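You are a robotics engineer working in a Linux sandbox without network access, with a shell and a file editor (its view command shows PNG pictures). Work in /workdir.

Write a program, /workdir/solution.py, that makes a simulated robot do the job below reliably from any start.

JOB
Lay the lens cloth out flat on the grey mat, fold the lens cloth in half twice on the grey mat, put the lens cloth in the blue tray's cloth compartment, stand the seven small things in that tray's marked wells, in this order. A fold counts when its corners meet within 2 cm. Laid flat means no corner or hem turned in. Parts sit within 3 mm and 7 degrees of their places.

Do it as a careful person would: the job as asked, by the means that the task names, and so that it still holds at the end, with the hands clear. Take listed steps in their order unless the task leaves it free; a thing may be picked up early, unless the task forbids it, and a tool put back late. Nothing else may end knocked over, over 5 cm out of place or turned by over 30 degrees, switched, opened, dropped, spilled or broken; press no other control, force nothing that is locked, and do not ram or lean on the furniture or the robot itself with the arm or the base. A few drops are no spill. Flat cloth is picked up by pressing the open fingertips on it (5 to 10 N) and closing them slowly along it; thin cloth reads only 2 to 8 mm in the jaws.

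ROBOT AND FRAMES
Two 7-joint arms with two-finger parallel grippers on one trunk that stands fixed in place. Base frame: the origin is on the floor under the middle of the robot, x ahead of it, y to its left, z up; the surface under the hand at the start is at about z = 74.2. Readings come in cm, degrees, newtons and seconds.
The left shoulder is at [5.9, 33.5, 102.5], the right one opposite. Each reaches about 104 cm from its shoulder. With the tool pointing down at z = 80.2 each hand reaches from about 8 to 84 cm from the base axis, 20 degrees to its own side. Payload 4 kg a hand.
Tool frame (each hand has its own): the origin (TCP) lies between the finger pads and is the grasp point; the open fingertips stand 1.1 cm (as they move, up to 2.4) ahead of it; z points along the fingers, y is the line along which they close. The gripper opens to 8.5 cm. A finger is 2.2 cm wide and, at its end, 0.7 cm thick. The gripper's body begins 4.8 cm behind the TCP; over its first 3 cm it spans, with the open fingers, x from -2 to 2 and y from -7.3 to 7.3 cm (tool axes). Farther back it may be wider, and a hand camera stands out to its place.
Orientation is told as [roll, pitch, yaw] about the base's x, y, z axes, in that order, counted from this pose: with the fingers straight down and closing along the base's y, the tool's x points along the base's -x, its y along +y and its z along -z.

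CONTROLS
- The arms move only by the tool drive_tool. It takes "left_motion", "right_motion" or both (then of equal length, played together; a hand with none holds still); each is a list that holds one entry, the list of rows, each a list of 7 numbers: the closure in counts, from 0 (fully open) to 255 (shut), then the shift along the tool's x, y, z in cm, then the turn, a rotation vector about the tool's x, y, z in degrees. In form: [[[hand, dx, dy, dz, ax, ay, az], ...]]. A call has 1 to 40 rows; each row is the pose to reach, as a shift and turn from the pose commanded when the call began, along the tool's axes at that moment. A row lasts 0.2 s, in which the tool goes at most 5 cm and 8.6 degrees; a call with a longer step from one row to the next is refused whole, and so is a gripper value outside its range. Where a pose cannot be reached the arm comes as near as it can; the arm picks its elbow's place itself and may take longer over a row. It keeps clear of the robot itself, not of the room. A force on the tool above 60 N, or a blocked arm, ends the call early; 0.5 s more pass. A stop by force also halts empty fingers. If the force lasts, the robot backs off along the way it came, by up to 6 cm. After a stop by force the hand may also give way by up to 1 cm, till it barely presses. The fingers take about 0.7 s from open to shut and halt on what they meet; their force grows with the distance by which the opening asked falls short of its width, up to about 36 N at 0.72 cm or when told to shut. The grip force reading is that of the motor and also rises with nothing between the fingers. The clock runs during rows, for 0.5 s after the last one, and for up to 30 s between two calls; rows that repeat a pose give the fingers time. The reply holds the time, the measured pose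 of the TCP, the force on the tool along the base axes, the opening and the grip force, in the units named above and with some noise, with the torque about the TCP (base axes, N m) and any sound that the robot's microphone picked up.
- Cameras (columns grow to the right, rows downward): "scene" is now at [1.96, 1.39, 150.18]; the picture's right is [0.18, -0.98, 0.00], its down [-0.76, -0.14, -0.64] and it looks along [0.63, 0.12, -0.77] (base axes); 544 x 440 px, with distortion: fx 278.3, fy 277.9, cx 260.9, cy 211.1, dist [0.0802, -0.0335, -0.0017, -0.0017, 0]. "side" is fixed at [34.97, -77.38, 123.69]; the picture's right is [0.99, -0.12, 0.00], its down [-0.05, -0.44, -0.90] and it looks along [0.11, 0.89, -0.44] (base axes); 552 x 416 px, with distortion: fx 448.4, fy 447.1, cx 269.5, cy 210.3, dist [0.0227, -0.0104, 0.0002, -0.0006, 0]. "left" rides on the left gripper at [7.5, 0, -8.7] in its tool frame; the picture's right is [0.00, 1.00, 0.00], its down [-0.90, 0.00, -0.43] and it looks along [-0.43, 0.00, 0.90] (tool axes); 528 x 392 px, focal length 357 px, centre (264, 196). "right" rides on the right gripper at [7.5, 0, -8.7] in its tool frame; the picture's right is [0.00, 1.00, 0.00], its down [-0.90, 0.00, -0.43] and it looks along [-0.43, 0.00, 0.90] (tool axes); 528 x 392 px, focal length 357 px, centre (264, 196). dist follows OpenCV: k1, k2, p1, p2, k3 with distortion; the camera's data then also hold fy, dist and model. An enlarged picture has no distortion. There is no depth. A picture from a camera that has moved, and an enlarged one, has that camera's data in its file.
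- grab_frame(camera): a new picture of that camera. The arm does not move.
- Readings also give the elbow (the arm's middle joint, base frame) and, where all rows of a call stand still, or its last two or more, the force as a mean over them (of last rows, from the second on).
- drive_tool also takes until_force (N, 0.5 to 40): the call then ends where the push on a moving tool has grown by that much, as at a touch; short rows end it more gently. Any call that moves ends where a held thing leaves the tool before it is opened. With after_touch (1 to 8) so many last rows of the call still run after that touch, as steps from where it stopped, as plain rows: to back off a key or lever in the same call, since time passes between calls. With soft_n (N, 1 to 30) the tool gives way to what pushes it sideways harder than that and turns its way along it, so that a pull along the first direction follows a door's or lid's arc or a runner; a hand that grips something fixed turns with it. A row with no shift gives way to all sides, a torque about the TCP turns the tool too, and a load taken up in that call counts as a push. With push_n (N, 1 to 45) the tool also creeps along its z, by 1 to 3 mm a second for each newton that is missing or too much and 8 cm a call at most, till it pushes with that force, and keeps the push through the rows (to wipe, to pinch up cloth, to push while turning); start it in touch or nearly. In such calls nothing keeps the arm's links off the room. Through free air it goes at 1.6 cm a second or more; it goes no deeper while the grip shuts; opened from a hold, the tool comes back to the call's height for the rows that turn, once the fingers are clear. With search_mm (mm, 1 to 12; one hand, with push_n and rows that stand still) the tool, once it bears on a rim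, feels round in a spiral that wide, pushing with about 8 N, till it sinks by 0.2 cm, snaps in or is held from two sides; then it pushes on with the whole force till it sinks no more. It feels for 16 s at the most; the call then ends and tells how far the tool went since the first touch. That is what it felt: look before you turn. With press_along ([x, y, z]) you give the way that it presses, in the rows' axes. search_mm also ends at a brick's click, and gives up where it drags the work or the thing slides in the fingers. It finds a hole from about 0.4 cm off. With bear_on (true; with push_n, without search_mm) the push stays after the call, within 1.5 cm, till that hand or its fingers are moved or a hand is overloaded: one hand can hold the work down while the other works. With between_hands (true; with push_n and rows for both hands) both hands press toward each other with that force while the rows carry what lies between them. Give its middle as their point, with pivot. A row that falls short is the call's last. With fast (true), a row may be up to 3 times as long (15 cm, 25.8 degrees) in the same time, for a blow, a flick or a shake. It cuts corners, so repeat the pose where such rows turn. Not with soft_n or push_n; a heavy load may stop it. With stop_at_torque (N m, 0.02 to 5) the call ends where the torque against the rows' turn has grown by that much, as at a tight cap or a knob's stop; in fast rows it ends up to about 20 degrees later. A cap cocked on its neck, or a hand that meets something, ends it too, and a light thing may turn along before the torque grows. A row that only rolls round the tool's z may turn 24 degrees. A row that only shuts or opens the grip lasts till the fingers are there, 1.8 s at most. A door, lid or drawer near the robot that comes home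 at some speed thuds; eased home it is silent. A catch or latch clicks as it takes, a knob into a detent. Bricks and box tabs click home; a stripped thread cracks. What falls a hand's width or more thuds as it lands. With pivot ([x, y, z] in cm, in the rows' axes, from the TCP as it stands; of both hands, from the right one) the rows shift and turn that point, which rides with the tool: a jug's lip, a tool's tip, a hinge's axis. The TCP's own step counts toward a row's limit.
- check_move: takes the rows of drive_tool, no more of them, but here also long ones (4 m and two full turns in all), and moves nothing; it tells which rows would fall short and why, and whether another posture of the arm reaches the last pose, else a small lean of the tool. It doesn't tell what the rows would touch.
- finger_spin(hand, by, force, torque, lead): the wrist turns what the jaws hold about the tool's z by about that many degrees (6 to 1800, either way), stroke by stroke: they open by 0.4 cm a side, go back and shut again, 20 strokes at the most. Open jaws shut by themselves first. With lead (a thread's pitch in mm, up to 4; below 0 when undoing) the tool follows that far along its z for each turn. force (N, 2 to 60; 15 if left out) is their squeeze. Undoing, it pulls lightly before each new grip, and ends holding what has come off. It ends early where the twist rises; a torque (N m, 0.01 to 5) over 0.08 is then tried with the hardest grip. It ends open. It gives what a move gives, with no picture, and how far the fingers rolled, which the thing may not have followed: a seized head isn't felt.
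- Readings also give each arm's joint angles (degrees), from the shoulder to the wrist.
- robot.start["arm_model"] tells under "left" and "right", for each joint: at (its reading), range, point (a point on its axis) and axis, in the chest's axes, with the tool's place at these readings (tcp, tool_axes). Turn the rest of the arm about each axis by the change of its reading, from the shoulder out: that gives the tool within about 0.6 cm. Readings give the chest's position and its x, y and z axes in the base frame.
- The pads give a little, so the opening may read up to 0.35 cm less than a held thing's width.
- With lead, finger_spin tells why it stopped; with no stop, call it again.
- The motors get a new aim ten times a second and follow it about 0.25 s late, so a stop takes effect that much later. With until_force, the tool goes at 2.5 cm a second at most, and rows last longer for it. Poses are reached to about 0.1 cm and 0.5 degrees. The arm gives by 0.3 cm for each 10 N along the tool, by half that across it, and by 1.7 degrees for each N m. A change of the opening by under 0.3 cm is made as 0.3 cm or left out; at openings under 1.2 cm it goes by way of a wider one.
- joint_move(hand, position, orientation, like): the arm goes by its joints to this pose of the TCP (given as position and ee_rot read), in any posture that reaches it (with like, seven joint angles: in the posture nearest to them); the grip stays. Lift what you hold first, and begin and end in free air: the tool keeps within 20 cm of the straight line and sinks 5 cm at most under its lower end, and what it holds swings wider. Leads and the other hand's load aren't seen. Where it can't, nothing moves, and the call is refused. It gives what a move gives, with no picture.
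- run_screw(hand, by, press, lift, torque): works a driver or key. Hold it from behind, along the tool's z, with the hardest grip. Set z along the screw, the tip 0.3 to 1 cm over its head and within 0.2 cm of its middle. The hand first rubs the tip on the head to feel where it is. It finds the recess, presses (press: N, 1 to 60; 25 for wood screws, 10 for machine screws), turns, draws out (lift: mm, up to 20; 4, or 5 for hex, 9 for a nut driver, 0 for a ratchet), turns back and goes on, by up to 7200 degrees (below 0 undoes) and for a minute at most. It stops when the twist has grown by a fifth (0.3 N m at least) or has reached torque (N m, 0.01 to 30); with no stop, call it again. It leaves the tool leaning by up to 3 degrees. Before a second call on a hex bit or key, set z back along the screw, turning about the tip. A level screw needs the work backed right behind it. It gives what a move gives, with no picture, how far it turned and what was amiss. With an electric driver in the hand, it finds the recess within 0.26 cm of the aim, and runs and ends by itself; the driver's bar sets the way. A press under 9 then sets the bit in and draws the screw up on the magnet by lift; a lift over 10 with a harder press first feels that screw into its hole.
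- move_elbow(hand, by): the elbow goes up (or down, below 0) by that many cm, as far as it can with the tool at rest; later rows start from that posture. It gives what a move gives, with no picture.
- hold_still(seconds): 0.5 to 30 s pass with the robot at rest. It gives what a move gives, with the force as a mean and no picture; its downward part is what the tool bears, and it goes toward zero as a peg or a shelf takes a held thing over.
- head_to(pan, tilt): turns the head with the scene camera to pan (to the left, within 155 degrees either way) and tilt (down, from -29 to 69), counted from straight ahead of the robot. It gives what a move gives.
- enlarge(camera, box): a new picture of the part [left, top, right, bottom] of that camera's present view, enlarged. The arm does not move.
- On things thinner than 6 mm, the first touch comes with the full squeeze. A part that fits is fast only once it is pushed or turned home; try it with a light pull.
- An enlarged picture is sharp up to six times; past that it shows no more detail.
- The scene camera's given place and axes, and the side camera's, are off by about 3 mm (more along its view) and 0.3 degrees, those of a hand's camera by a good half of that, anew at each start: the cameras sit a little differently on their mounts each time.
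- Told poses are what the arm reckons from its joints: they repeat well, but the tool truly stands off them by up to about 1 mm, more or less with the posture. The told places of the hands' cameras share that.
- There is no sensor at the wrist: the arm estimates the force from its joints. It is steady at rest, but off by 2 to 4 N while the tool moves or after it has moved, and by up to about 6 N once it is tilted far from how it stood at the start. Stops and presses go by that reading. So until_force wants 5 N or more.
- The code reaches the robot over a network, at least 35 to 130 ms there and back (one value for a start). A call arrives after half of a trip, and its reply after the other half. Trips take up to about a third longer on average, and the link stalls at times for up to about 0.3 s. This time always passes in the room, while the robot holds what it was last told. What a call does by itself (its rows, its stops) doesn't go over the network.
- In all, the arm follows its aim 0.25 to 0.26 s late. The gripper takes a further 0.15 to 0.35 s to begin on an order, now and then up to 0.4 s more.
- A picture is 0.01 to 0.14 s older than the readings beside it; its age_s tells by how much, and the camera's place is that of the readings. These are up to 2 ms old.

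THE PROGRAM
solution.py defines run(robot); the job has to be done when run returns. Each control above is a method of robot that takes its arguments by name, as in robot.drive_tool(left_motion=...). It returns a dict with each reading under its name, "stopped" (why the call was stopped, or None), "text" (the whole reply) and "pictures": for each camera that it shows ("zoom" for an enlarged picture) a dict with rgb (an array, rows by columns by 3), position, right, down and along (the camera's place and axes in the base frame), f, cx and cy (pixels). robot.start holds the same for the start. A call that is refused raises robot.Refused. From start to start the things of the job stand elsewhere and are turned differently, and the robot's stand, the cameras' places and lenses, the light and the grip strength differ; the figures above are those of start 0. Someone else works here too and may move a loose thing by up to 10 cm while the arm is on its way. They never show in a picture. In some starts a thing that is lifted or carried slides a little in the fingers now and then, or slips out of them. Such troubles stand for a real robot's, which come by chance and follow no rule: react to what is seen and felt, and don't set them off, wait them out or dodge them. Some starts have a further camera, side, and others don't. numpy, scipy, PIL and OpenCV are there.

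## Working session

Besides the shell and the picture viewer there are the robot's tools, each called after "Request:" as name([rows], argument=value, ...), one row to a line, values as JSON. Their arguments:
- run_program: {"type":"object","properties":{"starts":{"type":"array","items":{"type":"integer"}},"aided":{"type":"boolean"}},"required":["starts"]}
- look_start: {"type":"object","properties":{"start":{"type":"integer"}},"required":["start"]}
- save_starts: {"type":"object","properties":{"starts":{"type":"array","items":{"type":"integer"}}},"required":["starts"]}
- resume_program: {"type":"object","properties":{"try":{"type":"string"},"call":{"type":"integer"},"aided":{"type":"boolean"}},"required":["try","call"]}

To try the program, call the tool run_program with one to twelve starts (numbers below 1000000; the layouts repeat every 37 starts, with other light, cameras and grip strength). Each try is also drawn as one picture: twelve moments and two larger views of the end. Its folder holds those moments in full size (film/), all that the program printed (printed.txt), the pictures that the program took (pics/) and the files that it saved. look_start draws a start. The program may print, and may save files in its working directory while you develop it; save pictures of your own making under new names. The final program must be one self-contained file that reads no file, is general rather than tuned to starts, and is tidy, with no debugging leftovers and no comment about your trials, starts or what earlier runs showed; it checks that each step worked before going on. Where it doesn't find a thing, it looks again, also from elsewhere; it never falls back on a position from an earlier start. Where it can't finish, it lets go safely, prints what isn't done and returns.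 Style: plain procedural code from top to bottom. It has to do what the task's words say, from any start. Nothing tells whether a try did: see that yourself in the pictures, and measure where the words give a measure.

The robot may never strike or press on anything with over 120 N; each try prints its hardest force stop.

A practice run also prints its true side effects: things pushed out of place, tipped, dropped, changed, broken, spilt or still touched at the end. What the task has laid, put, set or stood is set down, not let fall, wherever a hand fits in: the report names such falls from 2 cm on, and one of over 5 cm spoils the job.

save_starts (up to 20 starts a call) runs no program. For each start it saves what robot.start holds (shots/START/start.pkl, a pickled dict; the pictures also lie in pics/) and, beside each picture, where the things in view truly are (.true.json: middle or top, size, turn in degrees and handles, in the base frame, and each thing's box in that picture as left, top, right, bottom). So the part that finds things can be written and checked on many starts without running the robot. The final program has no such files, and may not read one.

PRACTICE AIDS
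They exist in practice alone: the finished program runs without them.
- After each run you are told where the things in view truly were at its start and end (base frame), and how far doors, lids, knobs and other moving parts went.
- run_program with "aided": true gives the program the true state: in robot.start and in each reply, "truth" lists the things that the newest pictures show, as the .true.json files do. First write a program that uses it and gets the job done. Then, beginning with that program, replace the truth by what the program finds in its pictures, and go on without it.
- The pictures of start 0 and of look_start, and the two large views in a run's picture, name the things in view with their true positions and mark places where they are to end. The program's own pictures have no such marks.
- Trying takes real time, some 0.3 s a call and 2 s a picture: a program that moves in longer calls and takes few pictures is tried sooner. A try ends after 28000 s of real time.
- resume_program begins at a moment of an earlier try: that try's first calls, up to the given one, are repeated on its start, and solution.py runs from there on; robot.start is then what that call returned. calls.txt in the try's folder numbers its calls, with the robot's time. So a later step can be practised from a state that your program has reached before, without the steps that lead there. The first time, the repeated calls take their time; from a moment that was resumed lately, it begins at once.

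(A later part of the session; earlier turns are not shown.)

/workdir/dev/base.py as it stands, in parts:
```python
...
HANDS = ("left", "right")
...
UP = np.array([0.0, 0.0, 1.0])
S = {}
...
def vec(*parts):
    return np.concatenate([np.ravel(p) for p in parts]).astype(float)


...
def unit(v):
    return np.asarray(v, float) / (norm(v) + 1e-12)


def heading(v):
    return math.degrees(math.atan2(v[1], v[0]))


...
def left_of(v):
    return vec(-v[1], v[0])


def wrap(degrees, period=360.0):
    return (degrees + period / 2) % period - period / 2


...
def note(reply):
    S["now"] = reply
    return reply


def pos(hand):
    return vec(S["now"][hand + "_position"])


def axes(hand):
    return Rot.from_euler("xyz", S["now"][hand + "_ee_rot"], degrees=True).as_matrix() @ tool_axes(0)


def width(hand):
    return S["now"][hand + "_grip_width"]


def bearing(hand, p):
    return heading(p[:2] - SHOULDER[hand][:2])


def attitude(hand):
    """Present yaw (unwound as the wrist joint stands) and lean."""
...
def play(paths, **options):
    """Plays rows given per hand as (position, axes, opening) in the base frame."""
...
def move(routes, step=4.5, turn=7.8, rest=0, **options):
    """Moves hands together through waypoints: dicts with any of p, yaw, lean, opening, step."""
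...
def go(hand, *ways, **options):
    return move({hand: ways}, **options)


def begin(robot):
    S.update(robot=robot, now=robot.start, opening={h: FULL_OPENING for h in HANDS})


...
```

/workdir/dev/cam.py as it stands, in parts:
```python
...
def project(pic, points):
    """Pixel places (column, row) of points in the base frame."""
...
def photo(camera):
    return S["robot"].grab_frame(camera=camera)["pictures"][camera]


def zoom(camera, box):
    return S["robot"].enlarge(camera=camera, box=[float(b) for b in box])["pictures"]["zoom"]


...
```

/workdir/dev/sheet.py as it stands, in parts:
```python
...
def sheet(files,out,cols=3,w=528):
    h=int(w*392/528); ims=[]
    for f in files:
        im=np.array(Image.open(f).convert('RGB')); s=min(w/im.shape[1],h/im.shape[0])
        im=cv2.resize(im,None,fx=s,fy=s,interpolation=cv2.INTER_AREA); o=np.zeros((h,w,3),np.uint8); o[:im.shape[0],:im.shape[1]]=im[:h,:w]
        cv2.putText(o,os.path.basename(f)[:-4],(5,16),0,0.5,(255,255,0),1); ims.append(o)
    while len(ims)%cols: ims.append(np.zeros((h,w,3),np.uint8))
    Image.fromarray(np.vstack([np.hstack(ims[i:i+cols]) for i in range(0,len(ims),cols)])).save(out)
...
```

```bash
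cd /workdir; python3 -c "
import sys,glob; sys.path.insert(0,'dev'); from sheet import sheet
f=lambda r:[x for x in sorted(glob.glob(r+'/pics/*zoom.png'))]
sheet(sum([f('runs/006_start%d'%s) for s in (1,4,11,16,27)],[])+f('runs/006_start3'),'/tmp/a.png',4,380)"; for s in 4 11 16 27; do echo == $s; grep -E "^pinch|pair|scores|stops so|^ +cloth" runs/006_start$s/printed.txt | grep -v "^stretch\|^laid\|^touch" | sed 's/j \[[^]]*\]//' | cut -c1-130 | head -17; done
```

```text
== 4
pinch left 34.2 [57.92, 18.55, 76.61] -94 [0. 0.]  F [-0.3, 0.7, 6.7] w 0.35 7.7  [] 37
   cloth [[48.3, 4.0, 74.3], [50.0, -0.6, 74.3], [63.0, 4.0, 75.7], [55.9, 6.2, 76.9]] 0.25
scores [0.17 0.1  0.14 0.75]
pair [2, 1]
pinch left 64.5 [61.19, 4.84, 76.78] -206 [-0.  0.]  F [1.1, 0.1, 6.3] w 0.4 4.5  [] 156
pinch right 72.6 [51.6, 0.82, 76.72] -312 [ 0. -0.]  F [1.9, -3.0, 5.7] w 0.25 5.3  [] 191
   cloth [[28.3, 10.3, 90.7], [26.3, 6.6, 98.3], [31.2, 7.5, 108.8], [23.4, 9.8, 84.3]] 0.12
   cloth [[46.6, 11.0, 74.9], [51.2, 7.8, 75.9], [63.0, 8.9, 75.1], [40.0, 10.8, 75.3]] 0.27
scores [0.75 0.75 0.12 0.24]
pair [3, 2]
pinch left 113.7 [41.85, 11.72, 76.75] -153 [0. 0.]  F [0.3, 1.8, 6.2] w 0.0 28.5  [] 371
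pinch right 122.2 [61.25, 8.13, 76.8] -147 [0. 0.]  F [-1.6, 0.3, 7.1] w 0.45 6.9  [] 419
   cloth [[30.2, -17.8, 92.1], [25.2, -16.5, 99.6], [31.5, -21.5, 107.5], [26.7, -15.1, 84.2]] 0.08
   cloth [[47.1, -17.0, 74.3], [50.2, -15.8, 76.3], [63.0, -19.3, 74.3], [38.2, -11.4, 77.8]] 0.29
scores [0.75 0.74 0.06 0.13]
pair [3, 2]
pinch left 153.1 [39.63, -13.0, 76.72] -233 [1. 0.]  F [1.7, 2.5, 6.2] w 0.15 34.9  [] 513
== 11
pinch left 27.7 [64.82, 9.03, 76.67] -61 [1. 0.]  F [6.8, 4.9, 6.3] w 0.65 9.5  [] 49
   cloth [[46.3, -0.9, 74.5], [50.4, -4.5, 74.3], [62.4, 3.1, 76.3], [60.0, 0.6, 74.7]] 0.24
scores [0.11 0.14 0.43 0.22]
pair [0, 1]
pinch left 69.4 [47.9, 0.95, 76.74] -129 [-0.  0.]  F [-0.4, -0.3, 7.0] w 0.31 3.7  ['stops so far: 1'] 191
pinch right 72.8 [49.1, -8.18, 88.87] -292 [-0. -0.]  F [-1.1, 0.4, 0.3] w 0.0 25.3  ['stops so far: 1'] 210
   cloth [[28.3, 1.8, 108.6], [31.6, 0.7, 83.8], [39.5, 4.2, 75.7], [36.2, 4.9, 83.5]] 0.1
   cloth [[57.1, 2.7, 76.4], [39.5, 1.2, 77.6], [39.9, 4.3, 75.1], [41.7, 6.1, 74.3]] 0.31
scores [0.19 0.61 0.75 0.75]
pair [0, 1]
pinch left 115.3 [57.06, 4.71, 76.9] -84 [-0.  0.]  F [0.3, 1.5, 7.4] w 0.36 5.0  ['stops so far: 2'] 397
pinch right 124.0 [40.12, 3.23, 76.86] -285 [0. 0.]  F [1.4, 0.5, 6.7] w 0.52 6.2  ['stops so far: 2'] 445
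   cloth [[30.9, 6.0, 107.3], [23.2, 4.0, 89.8], [32.4, -0.7, 74.4], [29.4, 0.6, 85.5]] 0.12
   cloth [[60.7, 6.3, 74.8], [41.9, 7.8, 76.2], [35.2, 2.1, 74.8], [35.4, 1.0, 77.4]] 0.34
scores [0.11 0.28 0.31 0.48]
pair [1, 0]
pinch left 160.6 [42.64, 5.8, 76.74] -80 [ 1. -0.]  F [0.3, 0.1, 5.8] w 0.21 31.0  ['stops so far: 3'] 576
== 16
pinch left 26.6 [54.88, 24.07, 76.73] -71 [ 0. -0.]  F [-4.5, -1.4, 6.9] w 0.31 5.8  [] 40
   cloth [[29.7, 4.9, 74.3], [47.9, 14.3, 74.3], [60.6, 22.2, 74.2], [47.1, 8.2, 74.3]] 0.39
scores [0.03 0.22 0.07 0.13]
pair [3, 0]
pinch left 57.5 [47.36, 10.15, 76.81] -96 [0. 0.]  F [-0.5, 0.4, 8.0] w 0.29 3.2  [] 152
pinch right 66.0 [30.69, 6.67, 76.81] -114 [ 0. -1.]  F [2.7, -2.0, 7.7] w 0.52 3.0  [] 191
   cloth [[25.2, -10.7, 104.4], [22.4, -14.4, 84.7], [21.8, -5.0, 75.6], [27.0, -10.1, 88.2]] 0.11
   cloth [[53.9, -11.3, 74.8], [31.1, -12.7, 74.2], [22.3, -2.5, 75.3], [40.7, -6.5, 74.3]] 0.34
scores [0.11 0.08 0.13 0.7 ]
pair [0, 1]
pinch left 105.5 [53.7, -9.38, 76.73] -81 [ 0. -0.]  F [-0.8, -1.1, 6.6] w 0.31 3.0  [] 350
pinch right 114.0 [31.79, -10.78, 76.78] -287 [-0.  0.]  F [0.3, -0.9, 7.5] w 0.75 8.3  [] 391
   cloth [[25.9, -13.3, 84.2], [25.8, -10.7, 109.2], [17.8, -8.7, 86.5], [18.6, -6.2, 75.2]] 0.16
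   cloth [[39.1, -9.0, 74.7], [58.4, -9.7, 74.9], [34.0, -11.3, 74.3], [23.3, -1.7, 76.5]] 0.4
scores [0.22 0.04 0.01 0.04]
pair [1, 2]
pinch left 149.2 [57.11, -8.64, 76.72] -221 [0. 0.]  F [1.6, 0.0, 6.7] w 0.44 5.1  [] 507
== 27
pinch left 24.2 [72.22, 13.12, 76.54] -46 [ 0. -1.]  F [-0.2, 0.8, 7.5] w 0.2 27.2  [] 18
   cloth [[44.7, -9.0, 75.2], [55.6, -2.8, 74.4], [71.3, 10.4, 74.3], [55.4, -6.6, 74.7]] 0.37
scores [0.13 0.48 0.06 0.03]
pair [2, 3]
pinch left 55.8 [69.57, 10.58, 76.64] -192 [ 0. -1.]  F [-1.1, -1.5, 6.0] w 0.2 26.9  [] 135
pinch right 64.1 [54.43, -5.0, 76.84] -236 [ 0. -0.]  F [-0.9, -0.3, 6.9] w 0.44 2.6  [] 171
   cloth [[29.9, -20.9, 84.8], [31.5, 7.2, 83.5], [35.3, 8.7, 107.6], [34.5, -19.1, 105.9]] 0.13
   cloth [[40.5, -21.3, 74.3], [42.3, 6.9, 74.3], [66.4, 8.2, 74.3], [65.0, -18.5, 74.3]] 0.77
scores [0.06 0.04 0.11 0.12]
pair [1, 0]
pinch left 98.7 [43.69, 5.41, 76.7] -223 [0. 0.]  F [-1.6, -1.1, 7.0] w 0.52 2.7  [] 295
pinch right 106.8 [41.93, -19.69, 76.73] -312 [ 0. -0.]  F [-0.4, 2.0, 7.8] w 0.44 3.4  [] 318
   cloth [[35.5, -20.4, 108.1], [30.1, -11.6, 84.3], [29.5, -15.6, 72.7], [37.0, -20.6, 82.6]] 0.09
   cloth [[65.4, -20.1, 75.4], [42.2, -11.7, 75.8], [29.3, -16.6, 73.0], [41.8, -20.8, 74.9]] 0.36
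scores [0.15 0.06 0.05 0.75]
pair [1, 0]
pinch left 142.5 [42.66, -13.84, 76.68] -79 [ 0. -0.]  F [-2.0, -1.2, 6.4] w 0.36 3.0  [] 433
```

View /tmp/a.png

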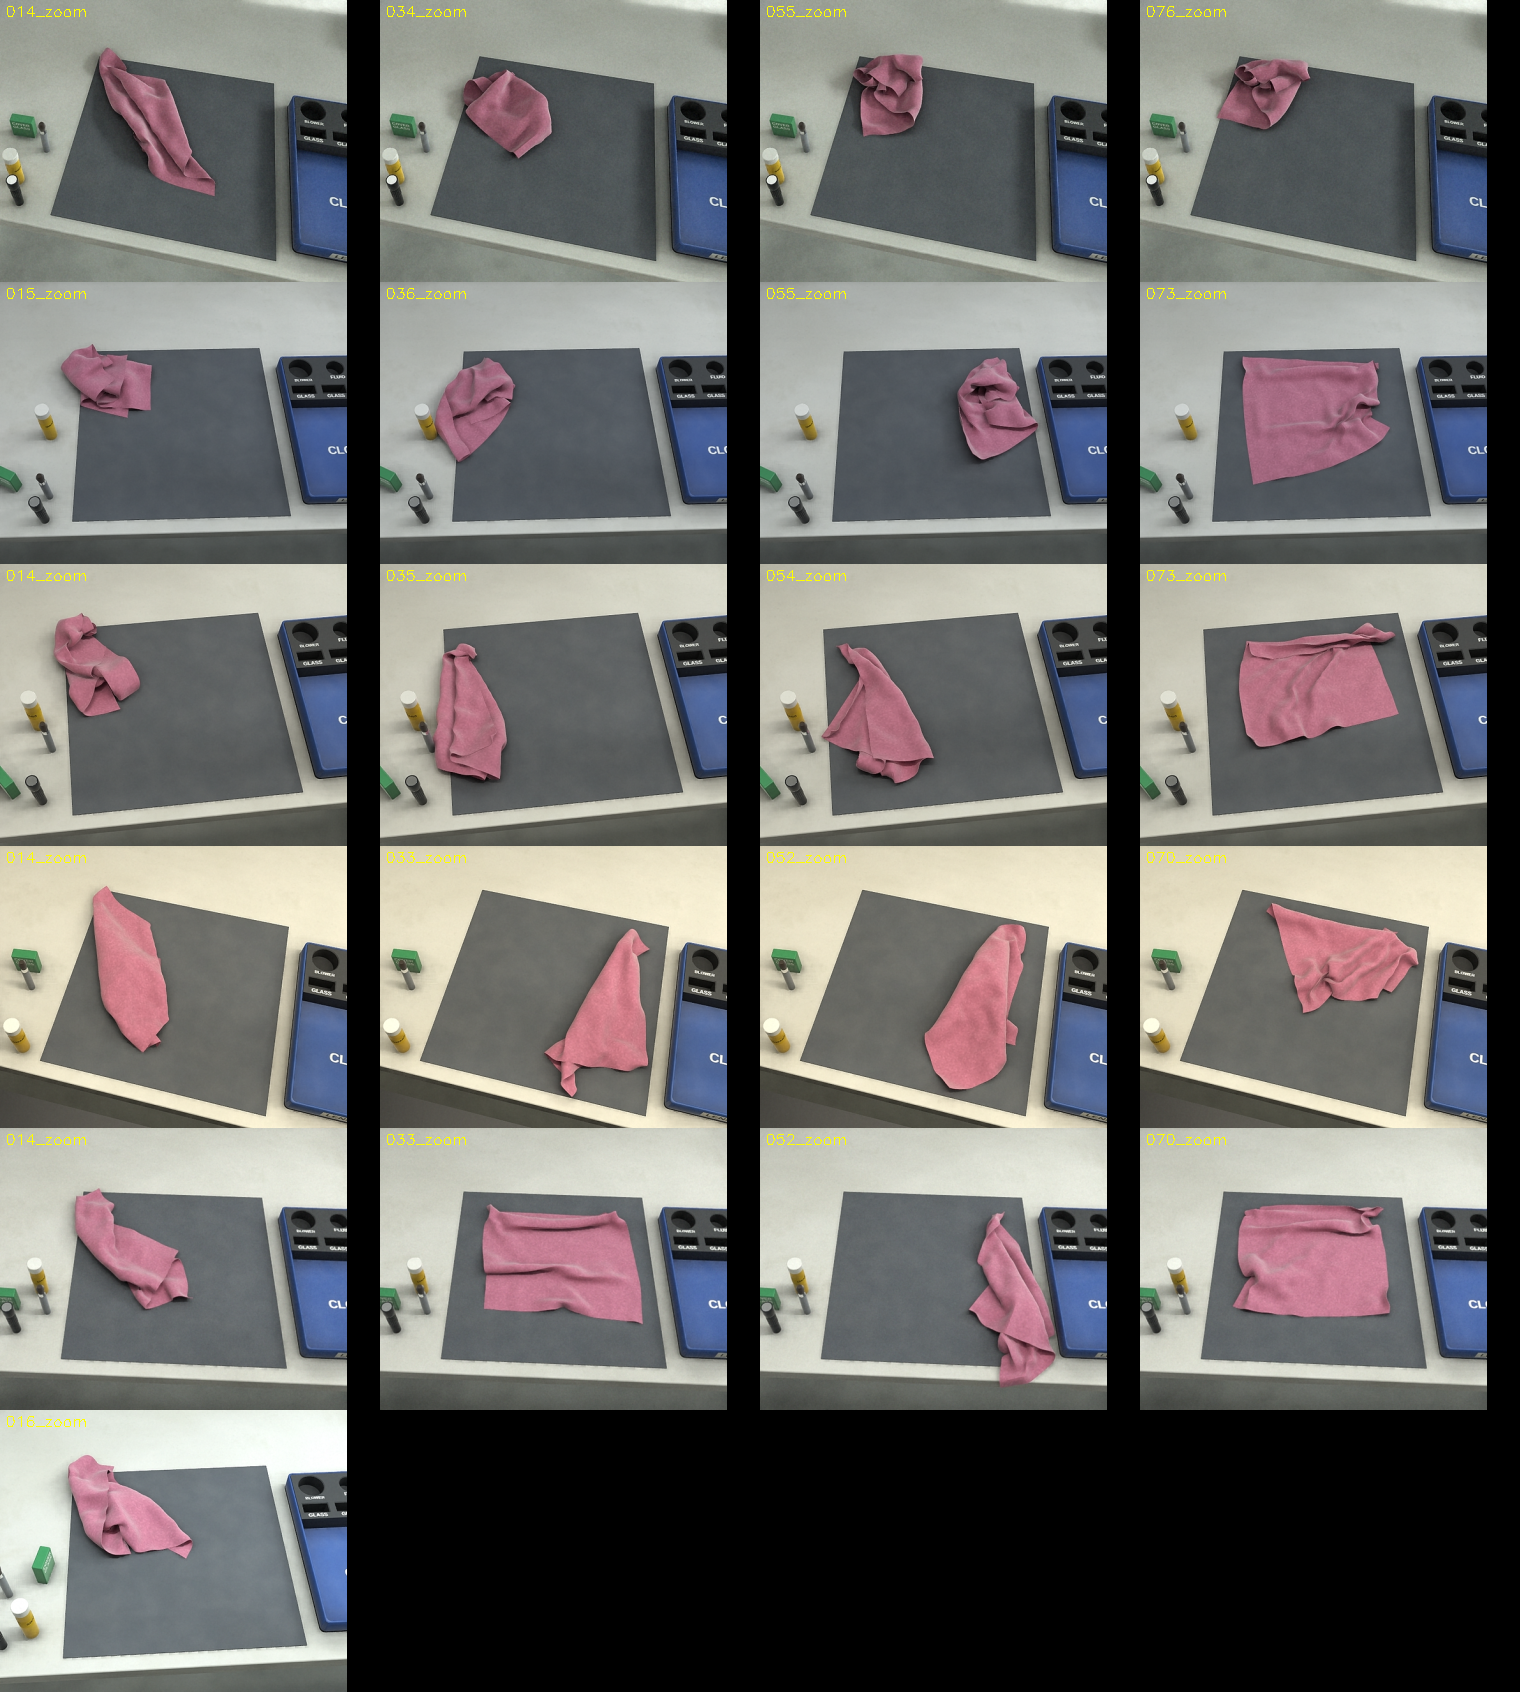

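```bash
cd /workdir; sed -n 18,40p runs/006_start27/calls.txt | tr '\n' ';'; ls runs/006_start27/pics | grep png | tr '\n' ' '
cat > dev/dbg.py <<'E'

import pickle, time, builtins
LOG=open("log.txt","w")
def print(*a):
    builtins.print(*a, file=LOG, flush=True)
def dump(name, obj):
    pickle.dump(obj, open(name + ".pkl", "wb"))
def truth(reply, name):
    return [t for t in reply.get("truth", []) if t["name"] == name]
def st(tag, h="left"):
    n=S["now"]; y,l=attitude(h)
    extra=[x[:150] for x in n["text"].split("\n") if not x.startswith(("t:","left","right","chest","head","stopped"))]
    print(tag, h[0], n["t"], n[h+"_position"], round(y), l.round(), "F", n[h+"_ft_force"], "w", n[h+"_grip_width"], n[h+"_grasp_force"], (n["stopped"] or "")[:90], *extra, "rt",round(time.time()-S.setdefault("t0",time.time())))
def snap(cam, box=None):
    r = S["robot"].enlarge(camera=cam, box=[float(b) for b in box]) if box else S["robot"].grab_frame(camera=cam)
    for t in truth(r,"lens cloth"): print("   cloth", t["own_corners"], t["lies_open"]); S["cl"]=t
    return r
def corners():
    return np.array(S["cl"]["own_corners"])[:,:2]
def grip_yaw(h, xy, closing, around=None):
    pref = bearing(h,vec(xy,0)) + (-100 if h=="left" else -260) if around is None else around
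    return pref + wrap(heading(closing)-90-pref,180)
def wait(s):
    return note(S["robot"].hold_still(seconds=s))
E
cat > dev/e5.py <<'E'

def run(robot):
    begin(robot)
    S["opening"]={h:width(h) for h in HANDS}
    snap("scene")
    for trial,(h,k,mode,inset,op) in enumerate([("right",0,"push",2,4),("right",0,"plain",2,4),("right",0,"plain1",2,4),("left",1,"plain",2,4),("left",1,"light",2,4),("left",1,"push",2,4)]):
        cs=corners(); d=unit(cs.mean(0)-cs[k]); xy=cs[k]+inset*d
        print("== trial",trial,mode)
        if trial==3: go("right",dict(p=vec(35,-40,100)))
        go(h, dict(p=vec(xy,84), yaw=grip_yaw(h,xy,left_of(d)), lean=(0,0), opening=op), dict(p=vec(xy,77.4)))
        if mode=="light":
            go(h, dict(p=vec(xy,76.65)), step=0.5); st("at",h)
        else:
            go(h, dict(p=vec(xy,75)), step=0.5, until_force=6); st("touch",h)
        P,R=pos(h),axes(h)
        if mode=="push": play({h:[(P,R,g) for g in np.linspace(op,0,4)[1:]]}, push_n=7)
        elif mode=="plain": play({h:[(P,R,g) for g in np.linspace(op,0,4)[1:]]})
        else: play({h:[(P,R,0)]})
        st("pinch",h); wait(0.5); st("wait",h)
        snap(h,[164,180,364,330])
        go(h, dict(p=pos(h)+0.5*UP)); st("up",h)
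        go(h, dict(p=pos(h)+4*UP+vec(d,0)), step=1.5); st("up",h)
        snap(h,[164,180,364,330])
        go(h, dict(p=vec(xy,77.1)), dict(opening=op), dict(p=vec(xy,82)), step=1.5); st("rel",h)
        snap(h,[114,105,414,330])
E
cat dev/base.py dev/cam.py dev/dbg.py dev/e5.py > solution.py
```

```text
18 72.1 s drive_tool;19 73.7 s drive_tool;20 73.7 s grab_frame;21 78.1 s drive_tool;22 82.6 s drive_tool;23 85.5 s drive_tool;24 85.5 s enlarge;25 89.9 s drive_tool;26 91.2 s drive_tool;27 98.7 s drive_tool;28 100.0 s drive_tool;29 106.8 s drive_tool;30 111.7 s drive_tool;31 113.3 s drive_tool;32 114.7 s drive_tool;33 116.0 s drive_tool;34 116.1 s grab_frame;35 120.4 s drive_tool;36 123.1 s drive_tool;37 126.8 s drive_tool;38 126.9 s enlarge;39 134.4 s drive_tool;40 135.7 s drive_tool;000_left.png 000_right.png 000_scene.png 000_side.png 014_zoom.png 028_scene.png 033_zoom.png 047_scene.png 052_zoom.png 065_scene.png 070_zoom.png 
```

Request:
resume_program(try="006_start27", call=23, aided=true)

```text
start 27: the program ran to its end; ended at 166 s after 62 calls; force stops 0; side effects: none; picture: runs/007_start27/film.png
truly, at the start (base frame, cm): lens cloth middle [64.8, 20.8, 76.1], its own corners [[60.7, 30.7, 74.1], [64.8, 21.4, 74.0], [73.8, 11.3, 74.1], [58.7, 16.5, 74.1]], 22% lying open; grey mat top [51.5, -5.5, 74.2], turned -90.0 degrees; blue tray's cloth compartment top [44.8, -37.5, 74.4], turned -90.0 degrees; air blower middle [56.9, 44.4, 79.2], turned 161.0 degrees; lens fluid bottle middle [38.1, 30.9, 78.6], turned 35.0 degrees; swab tube middle [45.8, 18.6, 78.5], turned 61.0 degrees; pen torch middle [37.7, 21.9, 78.1], turned -108.0 degrees; lens brush middle [41.4, 17.1, 78.4], turned -83.0 degrees; cover glass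 box middle [42.4, 24.3, 76.5], turned -92.0 degrees; cover glass box middle [40.8, 45.9, 76.5], turned 142.0 degrees; lens care tray middle [50.0, -37.5, 75.7], turned -90.0 degrees
truly, at the end (base frame, cm): lens cloth middle [53.3, -5.7, 74.8], its own corners [[37.3, -17.5, 75.3], [42.6, 7.5, 74.7], [66.6, 8.0, 74.3], [65.1, -18.9, 74.6]], 74% lying open; grey mat top [51.5, -5.5, 74.2], turned -90.0 degrees; blue tray's cloth compartment top [44.8, -37.5, 74.4], turned -90.0 degrees; air blower middle [56.9, 44.4, 79.2], turned 161.0 degrees; lens fluid bottle middle [38.1, 30.9, 78.6], turned 35.0 degrees; swab tube middle [45.8, 18.6, 78.5], turned 61.0 degrees; pen torch middle [37.7, 21.9, 78.1], turned -108.0 degrees; lens brush middle [41.4, 17.1, 78.4], turned -83.0 degrees; cover glass box middle [42.4, 24.3, 76.5], turned -92.0 degrees; cover glass box middle [40.8, 45.9, 76.5], turned 142.0 degrees; lens care tray middle [50.0, -37.5, 75.7], turned -90.0 degrees
```

```bash
cd /workdir; d=$(ls -d runs/* | tail -1); echo $d; grep -v cloth $d/log.txt | cut -c1-140; python3 dev/sheet.py last 'pics/*zoom.png' 6 260
```

```text
runs/007_start27
== trial 0 push
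touch r 90.2 [41.84, -19.75, 76.57] -311 [-0. -0.] F [-1.4, -0.1, 3.1] w 4.0 0.1 stopped in row 4 (right hand): the force on the tool change
pinch r 93.0 [41.98, -19.78, 76.73] -311 [-0.  0.] F [0.3, -0.8, 7.1] w 0.2 27.6  rt 9
wait r 94.1 [41.98, -19.78, 76.73] -311 [-0.  0.] F [0.3, -0.9, 7.2] w 0.2 26.6  rt 13
up r 94.9 [41.77, -19.81, 76.92] -311 [-0.  0.] F [-0.2, -0.4, 0.1] w 0.2 26.8  rt 16
up r 96.0 [42.42, -19.0, 80.94] -311 [-0.  0.] F [-2.3, -0.1, 0.6] w 0.2 26.5  rt 19
rel r 98.9 [41.81, -19.75, 82.06] -311 [-0. -0.] F [-0.3, 0.4, -0.8] w 4.0 0.1  rt 27
== trial 1 plain
touch r 101.4 [41.11, -19.49, 76.55] -313 [0. 0.] F [-1.2, 0.9, 3.6] w 4.0 0.2 stopped in row 4 (right hand): the force on the tool changed 
pinch r 108.1 [41.27, -19.52, 76.73] -313 [ 0. -0.] F [0.7, 0.8, 6.3] w 0.24 4.5  rt 52
wait r 109.2 [41.27, -19.52, 76.73] -313 [ 0. -0.] F [0.6, 0.8, 6.3] w 0.24 5.1  rt 56
up r 110.0 [41.22, -19.51, 77.05] -313 [-0. -0.] F [-0.9, 1.7, 1.1] w 0.24 4.8  rt 60
up r 111.1 [41.81, -18.74, 81.02] -313 [-0. -0.] F [-0.3, 0.6, 0.8] w 0.24 4.3  rt 64
rel r 113.9 [41.13, -19.44, 82.06] -313 [-0.  0.] F [0.0, 0.4, 0.4] w 4.04 0.0  rt 72
== trial 2 plain1
touch r 116.4 [39.96, -17.81, 76.55] -317 [ 0. -0.] F [-1.9, 0.9, 3.7] w 4.04 0.1 stopped in row 4 (right hand): the force on the tool chang
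pinch r 117.8 [40.1, -17.9, 76.73] -317 [ 0. -0.] F [0.8, 0.0, 6.0] w 0.2 26.8  rt 83
wait r 119.0 [40.1, -17.9, 76.73] -317 [ 0. -0.] F [0.7, 0.0, 5.9] w 0.2 26.8  rt 87
up r 119.8 [39.87, -17.9, 77.04] -317 [ 0. -0.] F [-0.4, 0.8, 1.1] w 0.2 26.5  rt 91
up r 121.0 [40.68, -17.17, 81.03] -317 [ 0. -0.] F [0.0, 1.1, 0.7] w 0.2 26.7  rt 96
rel r 123.6 [39.8, -17.93, 82.04] -317 [ 0. -0.] F [-0.5, 0.4, 1.4] w 4.0 0.0  rt 104
== trial 3 plain
touch l 131.1 [43.52, 5.39, 76.57] -49 [0. 0.] F [-0.6, -0.7, 1.9] w 4.04 0.1 stopped in row 4 (left hand): the force on the tool changed by
pinch l 134.2 [43.6, 5.25, 76.7] -49 [0. 0.] F [-1.9, 0.5, 3.9] w 0.0 21.9  rt 126
wait l 135.3 [43.6, 5.25, 76.7] -49 [0. 0.] F [-1.9, 0.6, 3.7] w 0.0 21.7  rt 129
up l 136.1 [43.48, 5.25, 77.01] -49 [0. 0.] F [0.9, -1.4, -1.6] w 0.0 21.8  rt 133
up l 137.2 [44.06, 4.56, 81.03] -49 [0. 0.] F [-0.8, -0.1, -0.6] w 0.0 21.5  rt 135
rel l 140.0 [43.59, 5.3, 82.0] -49 [-0. -0.] F [-1.1, -1.0, -0.7] w 4.0 0.0  rt 141
== trial 4 light
at l 142.2 [43.95, 5.76, 76.64] -51 [0. 0.] F [0.4, -0.4, -0.1] w 4.0 0.1  rt 146
pinch l 143.7 [43.95, 5.76, 76.69] -51 [0. 0.] F [-0.2, -0.7, 2.3] w 0.0 21.7  rt 151
wait l 144.8 [43.94, 5.76, 76.69] -51 [0. 0.] F [-0.1, -0.7, 2.3] w 0.0 21.8  rt 154
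up l 145.7 [43.95, 5.74, 77.11] -51 [0. 0.] F [-1.2, 0.1, -1.1] w 0.0 21.8 stopped in row 1 (left hand): the held thing left the tool; the c
up l 147.0 [44.6, 4.91, 81.11] -51 [0. 0.] F [0.7, -0.5, -1.4] w 0.0 22.0  rt 160
rel l 150.0 [43.91, 5.91, 82.04] -51 [ 0. -0.] F [-1.2, -0.3, -1.8] w 4.0 0.0  rt 166
== trial 5 push
touch l 152.5 [44.01, 6.14, 76.56] -51 [0. 0.] F [-0.8, 0.4, 1.2] w 4.0 0.0 stopped in row 4 (left hand): the force on the tool changed by a
pinch l 159.6 [44.11, 6.13, 76.69] -52 [0. 0.] F [1.2, -0.6, 8.0] w 0.48 3.3  rt 194
wait l 160.7 [44.11, 6.13, 76.69] -52 [0. 0.] F [1.4, -0.5, 7.9] w 0.48 3.4  rt 197
up l 162.0 [43.94, 6.12, 76.84] -52 [0. 0.] F [-0.4, -0.4, -0.7] w 0.2 26.7  rt 202
up l 163.1 [44.59, 5.33, 80.83] -52 [0. 0.] F [0.0, 0.7, -1.0] w 0.2 26.8  rt 205
rel l 166.1 [43.91, 6.21, 82.04] -52 [0. 0.] F [0.3, 0.3, -1.3] w 4.0 0.1  rt 212
/workdir/runs/007_start27 18
```

View /tmp/a.png

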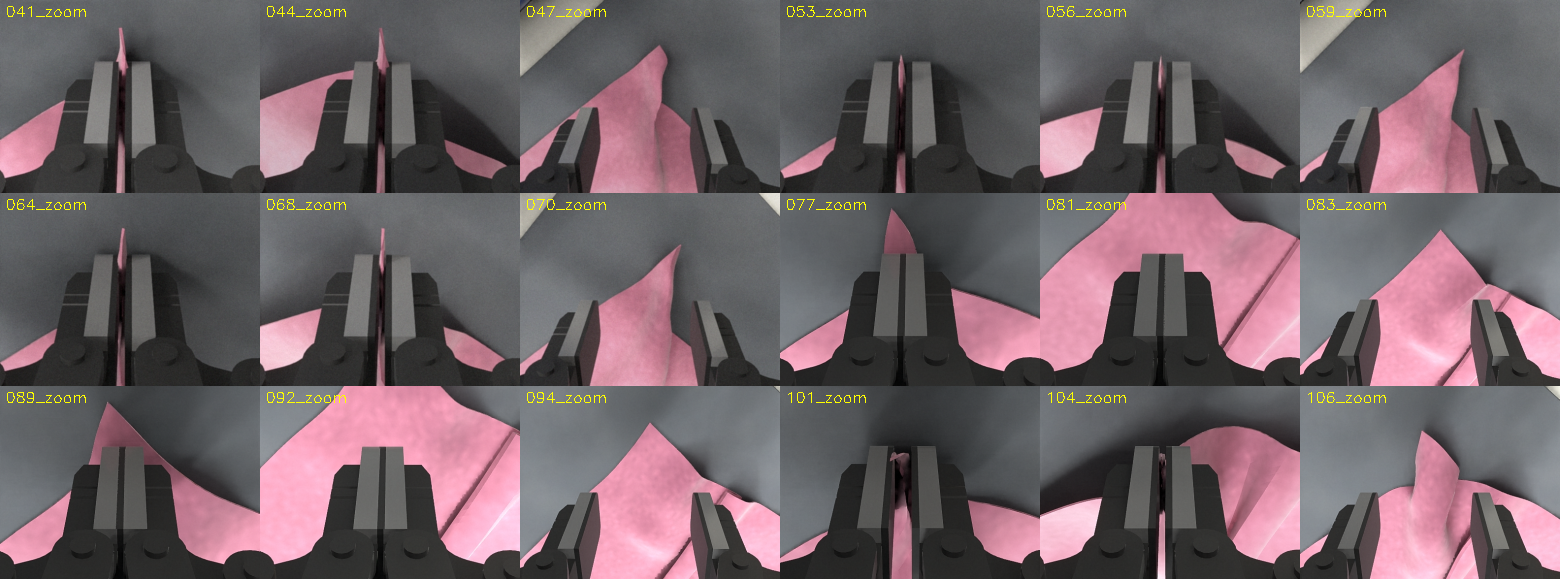

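```bash
cd /workdir; for d in runs/006_*; do echo $d $(stat -c '%y' $d/solution.py $d/lay0.pkl $d/lay1.pkl $d/film.png 2>/dev/null | cut -c12-19); done; ls runs/006_start4/film; python3 dev/sheet.py 006_start4 'film/*.png' 4 380 0:4; cp /tmp/a.png /tmp/b.png; python3 -c "
import sys,glob; sys.path.insert(0,'dev'); from sheet import sheet
f=lambda r:[x for x in sorted(glob.glob(r+'/pics/*scene.png')) if '000_' not in x]
import os
from PIL import Image
fs=[]
for i,x in enumerate(f('runs/006_start27')+f('runs/006_start4')[2:]+f('runs/006_start11')[2:]+f('runs/006_start16')[2:]):
    Image.open(x).crop((130,0,420,280)).save(f'/tmp/c{i}.png'); fs.append(f'/tmp/c{i}.png')
sheet(fs+sorted(glob.glob('runs/006_start4/film/*'))[2:4],'/tmp/a.png',4,380)"
```

```text
runs/006_start1 05:05:48 05:07:59 05:11:36 00:00:00
runs/006_start11 05:05:50 05:08:38 05:12:04 00:00:00
runs/006_start16 05:05:51 05:08:19 05:11:35 00:00:00
runs/006_start27 05:05:47 05:08:04 05:10:45 00:00:00
runs/006_start3 05:05:49 05:08:46 00:00:00
runs/006_start4 05:05:49 05:08:24 05:12:00 00:00:00
00_0s.png
01_23s.png
02_42s.png
03_64s.png
04_81s.png
05_92s.png
06_109s.png
07_122s.png
08_133s.png
09_158s.png
10_167s.png
11_179s.png
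/workdir/runs/006_start4 4
```

View /tmp/a.png

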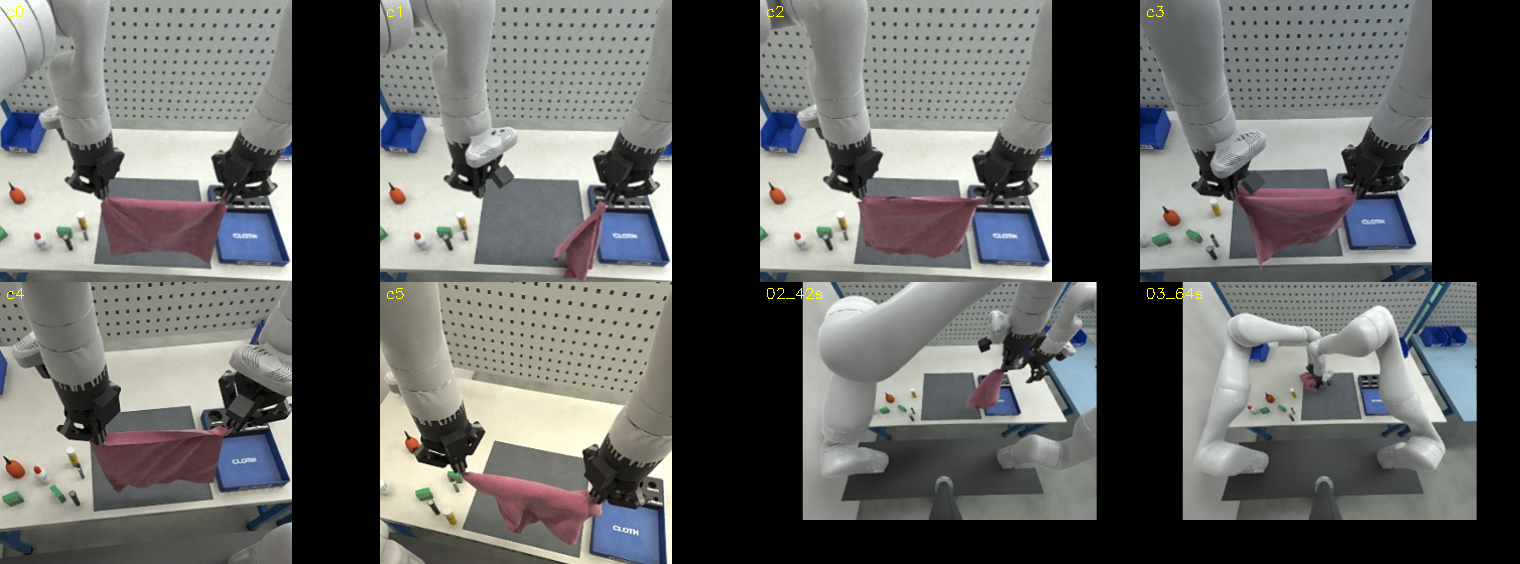

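```bash
cd /workdir; cat > dev/e6.py <<'E'
SD={"left":1,"right":-1}
def pinch(spots, opening=4.5, z=74.2):
    move({h:[dict(p=vec(xy,86), yaw=yaw, lean=(0,0), opening=opening), dict(p=vec(xy,z+3.1))] for h,(xy,yaw) in spots.items()})
    for h,(xy,yaw) in spots.items():
        go(h, dict(p=vec(xy,75)), step=0.5, until_force=6); st("touch",h)
        P,R=pos(h),axes(h)
        play({h:[(P,R,0)]}, push_n=8); st("pinch",h)

def release(h, push=5, opening=7):
    P,R=pos(h),axes(h)
    go(h, dict(p=vec(P[:2],75)), step=0.5, until_force=5); st("touch",h)
    P,R=pos(h),axes(h)
    if push: play({h:[(P,R,opening)]}, push_n=push)
    else: play({h:[(P,R,opening)]})
    st("open",h)

def look(c):
    move({"left":[dict(p=pos("left")+8*UP),dict(p=vec(40,35,100),lean=(0,0))],"right":[dict(p=pos("right")+8*UP),dict(p=vec(40,-42,100),lean=(0,0))]})
    pic=photo("scene")
    u,v=project(pic,vec(c,74))
    snap("scene",[u-75,v-60,u+75,v+60])

def run(robot):
    begin(robot)
    S["opening"]={h:width(h) for h in HANDS}
    snap("scene"); m=vec(51.5,-5.5)
    for way,push in ((-1,5),(1,0)):
        cs=corners(); ctr=cs.mean(0); o=np.argsort(-way*cs[:,0]); pair=sorted(o[:2],key=lambda k:-cs[k][1])
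        spots={}
        for h,k in zip(HANDS,pair):
            d=unit(vec(-way,-SD[h])); spots[h]=(cs[k]+2.2*d,grip_yaw(h,cs[k],left_of(d)))
        pinch(spots)
        move({h:[dict(p=pos(h)+2*UP,step=1.5), dict(p=vec(m+vec(-way*14,SD[h]*11.5),108),step=3)] for h in HANDS}); st("hang"); st("hang","right")
        move({h:[dict(p=pos(h)+vec(0,SD[h]*3,0),step=0.4)] for h in HANDS},until_force=5); st("stretch");st("stretch","right")
        half=(pos("left")[1]-pos("right")[1])/2-0.2; print("half",half)
        P=lambda h,x,z: vec(m+vec(way*x,SD[h]*half),z)
        move({h:[dict(p=P(h,-19,106),step=2)] for h in HANDS},rest=3); snap("side",[130,20,460,268])
        for x,z in ((-11,101),(-2,94),(7,85),(13.2,77.6)):
            move({h:[dict(p=P(h,x,z),step=2)] for h in HANDS}); snap("side",[130,20,460,268])
        for h in HANDS: release(h,push)
        look(m)
E
cat dev/base.py dev/cam.py dev/dbg.py dev/e6.py > solution.py
```

```text
(no output)
```

Request:
resume_program(try="006_start27", call=23, aided=true)

```text
start 27: the program ran to its end; ended at 168 s after 49 calls; force stops 0; side effects: none; picture: runs/008_start27/film.png
truly, at the start (base frame, cm): lens cloth middle [64.8, 20.8, 76.1], its own corners [[60.7, 30.7, 74.1], [64.8, 21.4, 74.0], [73.8, 11.3, 74.1], [58.7, 16.5, 74.1]], 22% lying open; grey mat top [51.5, -5.5, 74.2], turned -90.0 degrees; blue tray's cloth compartment top [44.8, -37.5, 74.4], turned -90.0 degrees; air blower middle [56.9, 44.4, 79.2], turned 161.0 degrees; lens fluid bottle middle [38.1, 30.9, 78.6], turned 35.0 degrees; swab tube middle [45.8, 18.6, 78.5], turned 61.0 degrees; pen torch middle [37.7, 21.9, 78.1], turned -108.0 degrees; lens brush middle [41.4, 17.1, 78.4], turned -83.0 degrees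; cover glass box middle [42.4, 24.3, 76.5], turned -92.0 degrees; cover glass box middle [40.8, 45.9, 76.5], turned 142.0 degrees; lens care tray middle [50.0, -37.5, 75.7], turned -90.0 degrees
truly, at the end (base frame, cm): lens cloth middle [53.0, -5.5, 74.6], its own corners [[39.6, -20.9, 74.4], [38.2, 8.7, 74.3], [66.3, 8.2, 76.1], [65.3, -15.6, 74.3]], 84% lying open; grey mat top [51.5, -5.5, 74.2], turned -90.0 degrees; blue tray's cloth compartment top [44.8, -37.5, 74.4], turned -90.0 degrees; air blower middle [56.9, 44.4, 79.2], turned 161.0 degrees; lens fluid bottle middle [38.1, 30.9, 78.6], turned 35.0 degrees; swab tube middle [45.8, 18.6, 78.5], turned 61.0 degrees; pen torch middle [37.7, 21.9, 78.1], turned -108.0 degrees; lens brush middle [41.4, 17.1, 78.4], turned -83.0 degrees; cover glass box middle [42.4, 24.3, 76.5], turned -92.0 degrees; cover glass box middle [40.8, 45.9, 76.5], turned 142.0 degrees; lens care tray middle [50.0, -37.5, 75.7], turned -90.0 degrees
```

```bash
cd /workdir; d=$(ls -d runs/* | tail -1); echo $d; cat $d/log.txt | cut -c1-125; python3 dev/sheet.py last 'pics/*zoom.png' 4 380
```

```text
runs/008_start27
   cloth [[40.5, -21.3, 74.3], [42.3, 6.9, 74.3], [66.4, 8.2, 74.3], [65.0, -18.5, 74.3]] 0.77
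touch l 91.0 [43.87, 5.45, 76.47] -225 [0. 0.] F [-1.5, 0.4, 1.7] w 4.56 0.1 stopped in row 4 (left hand): the force on the t
pinch l 96.6 [43.93, 5.3, 76.7] -225 [-0.  0.] F [-0.3, 0.8, 7.3] w 0.32 3.4  rt 21
touch r 97.9 [42.09, -19.77, 76.51] -315 [-0. -0.] F [-0.5, -0.7, 1.4] w 4.48 0.0 stopped in row 4 (right hand): the force on
pinch r 103.4 [42.13, -19.62, 76.73] -315 [-0.  0.] F [-0.9, 1.6, 7.4] w 0.24 8.2  rt 46
hang l 107.1 [65.53, 6.04, 107.94] -225 [ 7. -3.] F [-0.6, 0.1, -0.1] w 0.2 26.8  rt 63
hang r 107.1 [65.28, -16.97, 107.58] -315 [1. 0.] F [-1.1, 1.1, 1.8] w 0.2 8.1  rt 63
stretch l 108.9 [65.42, 7.26, 107.91] -225 [ 7. -3.] F [-0.5, -2.5, 0.1] w 0.2 27.3 stopped in row 6 (left hand): the force o
stretch r 108.9 [65.32, -18.24, 107.7] -315 [1. 1.] F [-1.4, 3.3, 1.5] w 0.2 8.3 stopped in row 6 (left hand): the force on t
half 12.55
   cloth [[69.4, -19.4, 103.8], [70.1, 9.1, 103.9], [68.5, 8.7, 77.7], [72.2, -18.9, 78.4]] 0.14
   cloth [[61.3, -19.3, 98.9], [62.0, 9.0, 98.7], [64.9, 8.3, 74.3], [66.0, -18.9, 74.3]] 0.18
   cloth [[52.5, -19.3, 91.8], [53.1, 8.9, 91.8], [65.1, 8.5, 74.8], [66.2, -19.2, 74.4]] 0.45
   cloth [[43.3, -19.4, 82.8], [44.1, 8.9, 82.8], [65.1, 8.5, 74.8], [66.3, -19.1, 74.5]] 0.71
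   cloth [[37.1, -19.4, 75.4], [37.9, 8.9, 75.3], [65.1, 8.4, 74.9], [64.9, -19.7, 74.9]] 0.86
touch l 119.3 [38.28, 7.03, 76.79] -225 [12. -5.] F [0.7, -0.8, 1.2] w 0.2 26.6 stopped in row 4 (left hand): the force on th
open l 120.9 [38.33, 7.05, 76.74] -225 [12. -5.] F [-1.6, 0.4, 0.5] w 7.04 0.0  rt 129
touch r 122.2 [38.35, -18.09, 76.77] -315 [7. 2.] F [-0.2, 0.1, 2.3] w 0.2 8.6 stopped in row 4 (right hand): the force on th
open r 124.0 [38.31, -18.13, 76.75] -315 [7. 2.] F [-0.7, -0.5, 2.1] w 7.04 0.1  rt 136
   cloth [[37.3, -19.2, 74.5], [37.1, 8.4, 74.9], [65.1, 8.4, 74.9], [64.9, -19.7, 74.9]] 0.89
touch l 131.6 [63.54, 6.82, 76.46] -135 [-0.  0.] F [-1.2, 0.0, 0.5] w 4.52 0.0 stopped in row 4 (left hand): the force on th
pinch l 137.1 [63.73, 6.74, 76.67] -135 [ 0. -0.] F [-1.4, 0.1, 7.9] w 0.28 4.3  rt 167
touch r 138.3 [63.32, -18.22, 76.54] -225 [-0. -0.] F [-0.4, -1.0, 2.1] w 4.52 0.0 stopped in row 3 (right hand): the force o
pinch r 143.9 [63.57, -17.89, 76.76] -225 [ 0. -0.] F [0.6, 2.4, 8.8] w 0.32 5.8  rt 192
hang l 147.8 [37.56, 5.96, 107.92] -135 [ 0. -0.] F [-0.1, -0.3, -0.4] w 0.24 4.0  rt 205
hang r 147.8 [37.7, -17.15, 107.86] -225 [-0. -0.] F [-0.9, 0.9, 0.4] w 0.2 3.0  rt 205
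stretch l 149.3 [37.49, 6.9, 107.9] -135 [ 0. -0.] F [-0.5, -0.4, -0.5] w 0.24 3.7 stopped in row 5 (right hand): the force o
stretch r 149.3 [37.8, -18.12, 107.83] -225 [-0. -0.] F [-0.7, 2.5, 0.4] w 0.24 2.9 stopped in row 5 (right hand): the force 
half 12.310000000000002
   cloth [[29.9, -20.2, 79.5], [29.7, 8.1, 78.7], [33.8, 8.1, 105.7], [33.2, -16.8, 101.8]] 0.12
   cloth [[37.6, -20.4, 74.6], [36.4, 7.8, 74.2], [41.7, 8.1, 100.5], [41.3, -16.9, 96.8]] 0.12
   cloth [[39.6, -20.8, 74.5], [36.3, 7.7, 74.4], [50.7, 8.0, 93.6], [50.4, -16.8, 89.8]] 0.37
   cloth [[39.6, -20.9, 74.3], [36.8, 7.9, 74.3], [59.7, 8.0, 84.6], [59.2, -16.8, 80.8]] 0.66
   cloth [[39.6, -20.9, 74.4], [38.2, 8.7, 74.3], [65.9, 8.0, 77.3], [64.7, -16.4, 74.2]] 0.82
touch l 159.6 [64.64, 6.74, 76.68] -135 [ 0. -0.] F [0.0, 0.5, 1.5] w 0.24 3.8 stopped in row 4 (left hand): the force on the
open l 161.1 [64.72, 6.78, 76.68] -135 [ 0. -0.] F [0.5, 0.1, 1.1] w 7.0 0.0  rt 254
touch r 162.6 [64.7, -17.87, 76.79] -225 [-0. -0.] F [-0.4, 0.3, 3.0] w 0.2 2.6 stopped in row 4 (right hand): the force on t
open r 164.1 [64.7, -17.86, 76.79] -225 [-0. -0.] F [-0.1, 0.3, 1.7] w 7.04 0.0  rt 262
   cloth [[39.6, -20.9, 74.4], [38.2, 8.7, 74.3], [66.3, 8.2, 76.1], [65.3, -15.6, 74.3]] 0.84
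/workdir/runs/008_start27 12
```

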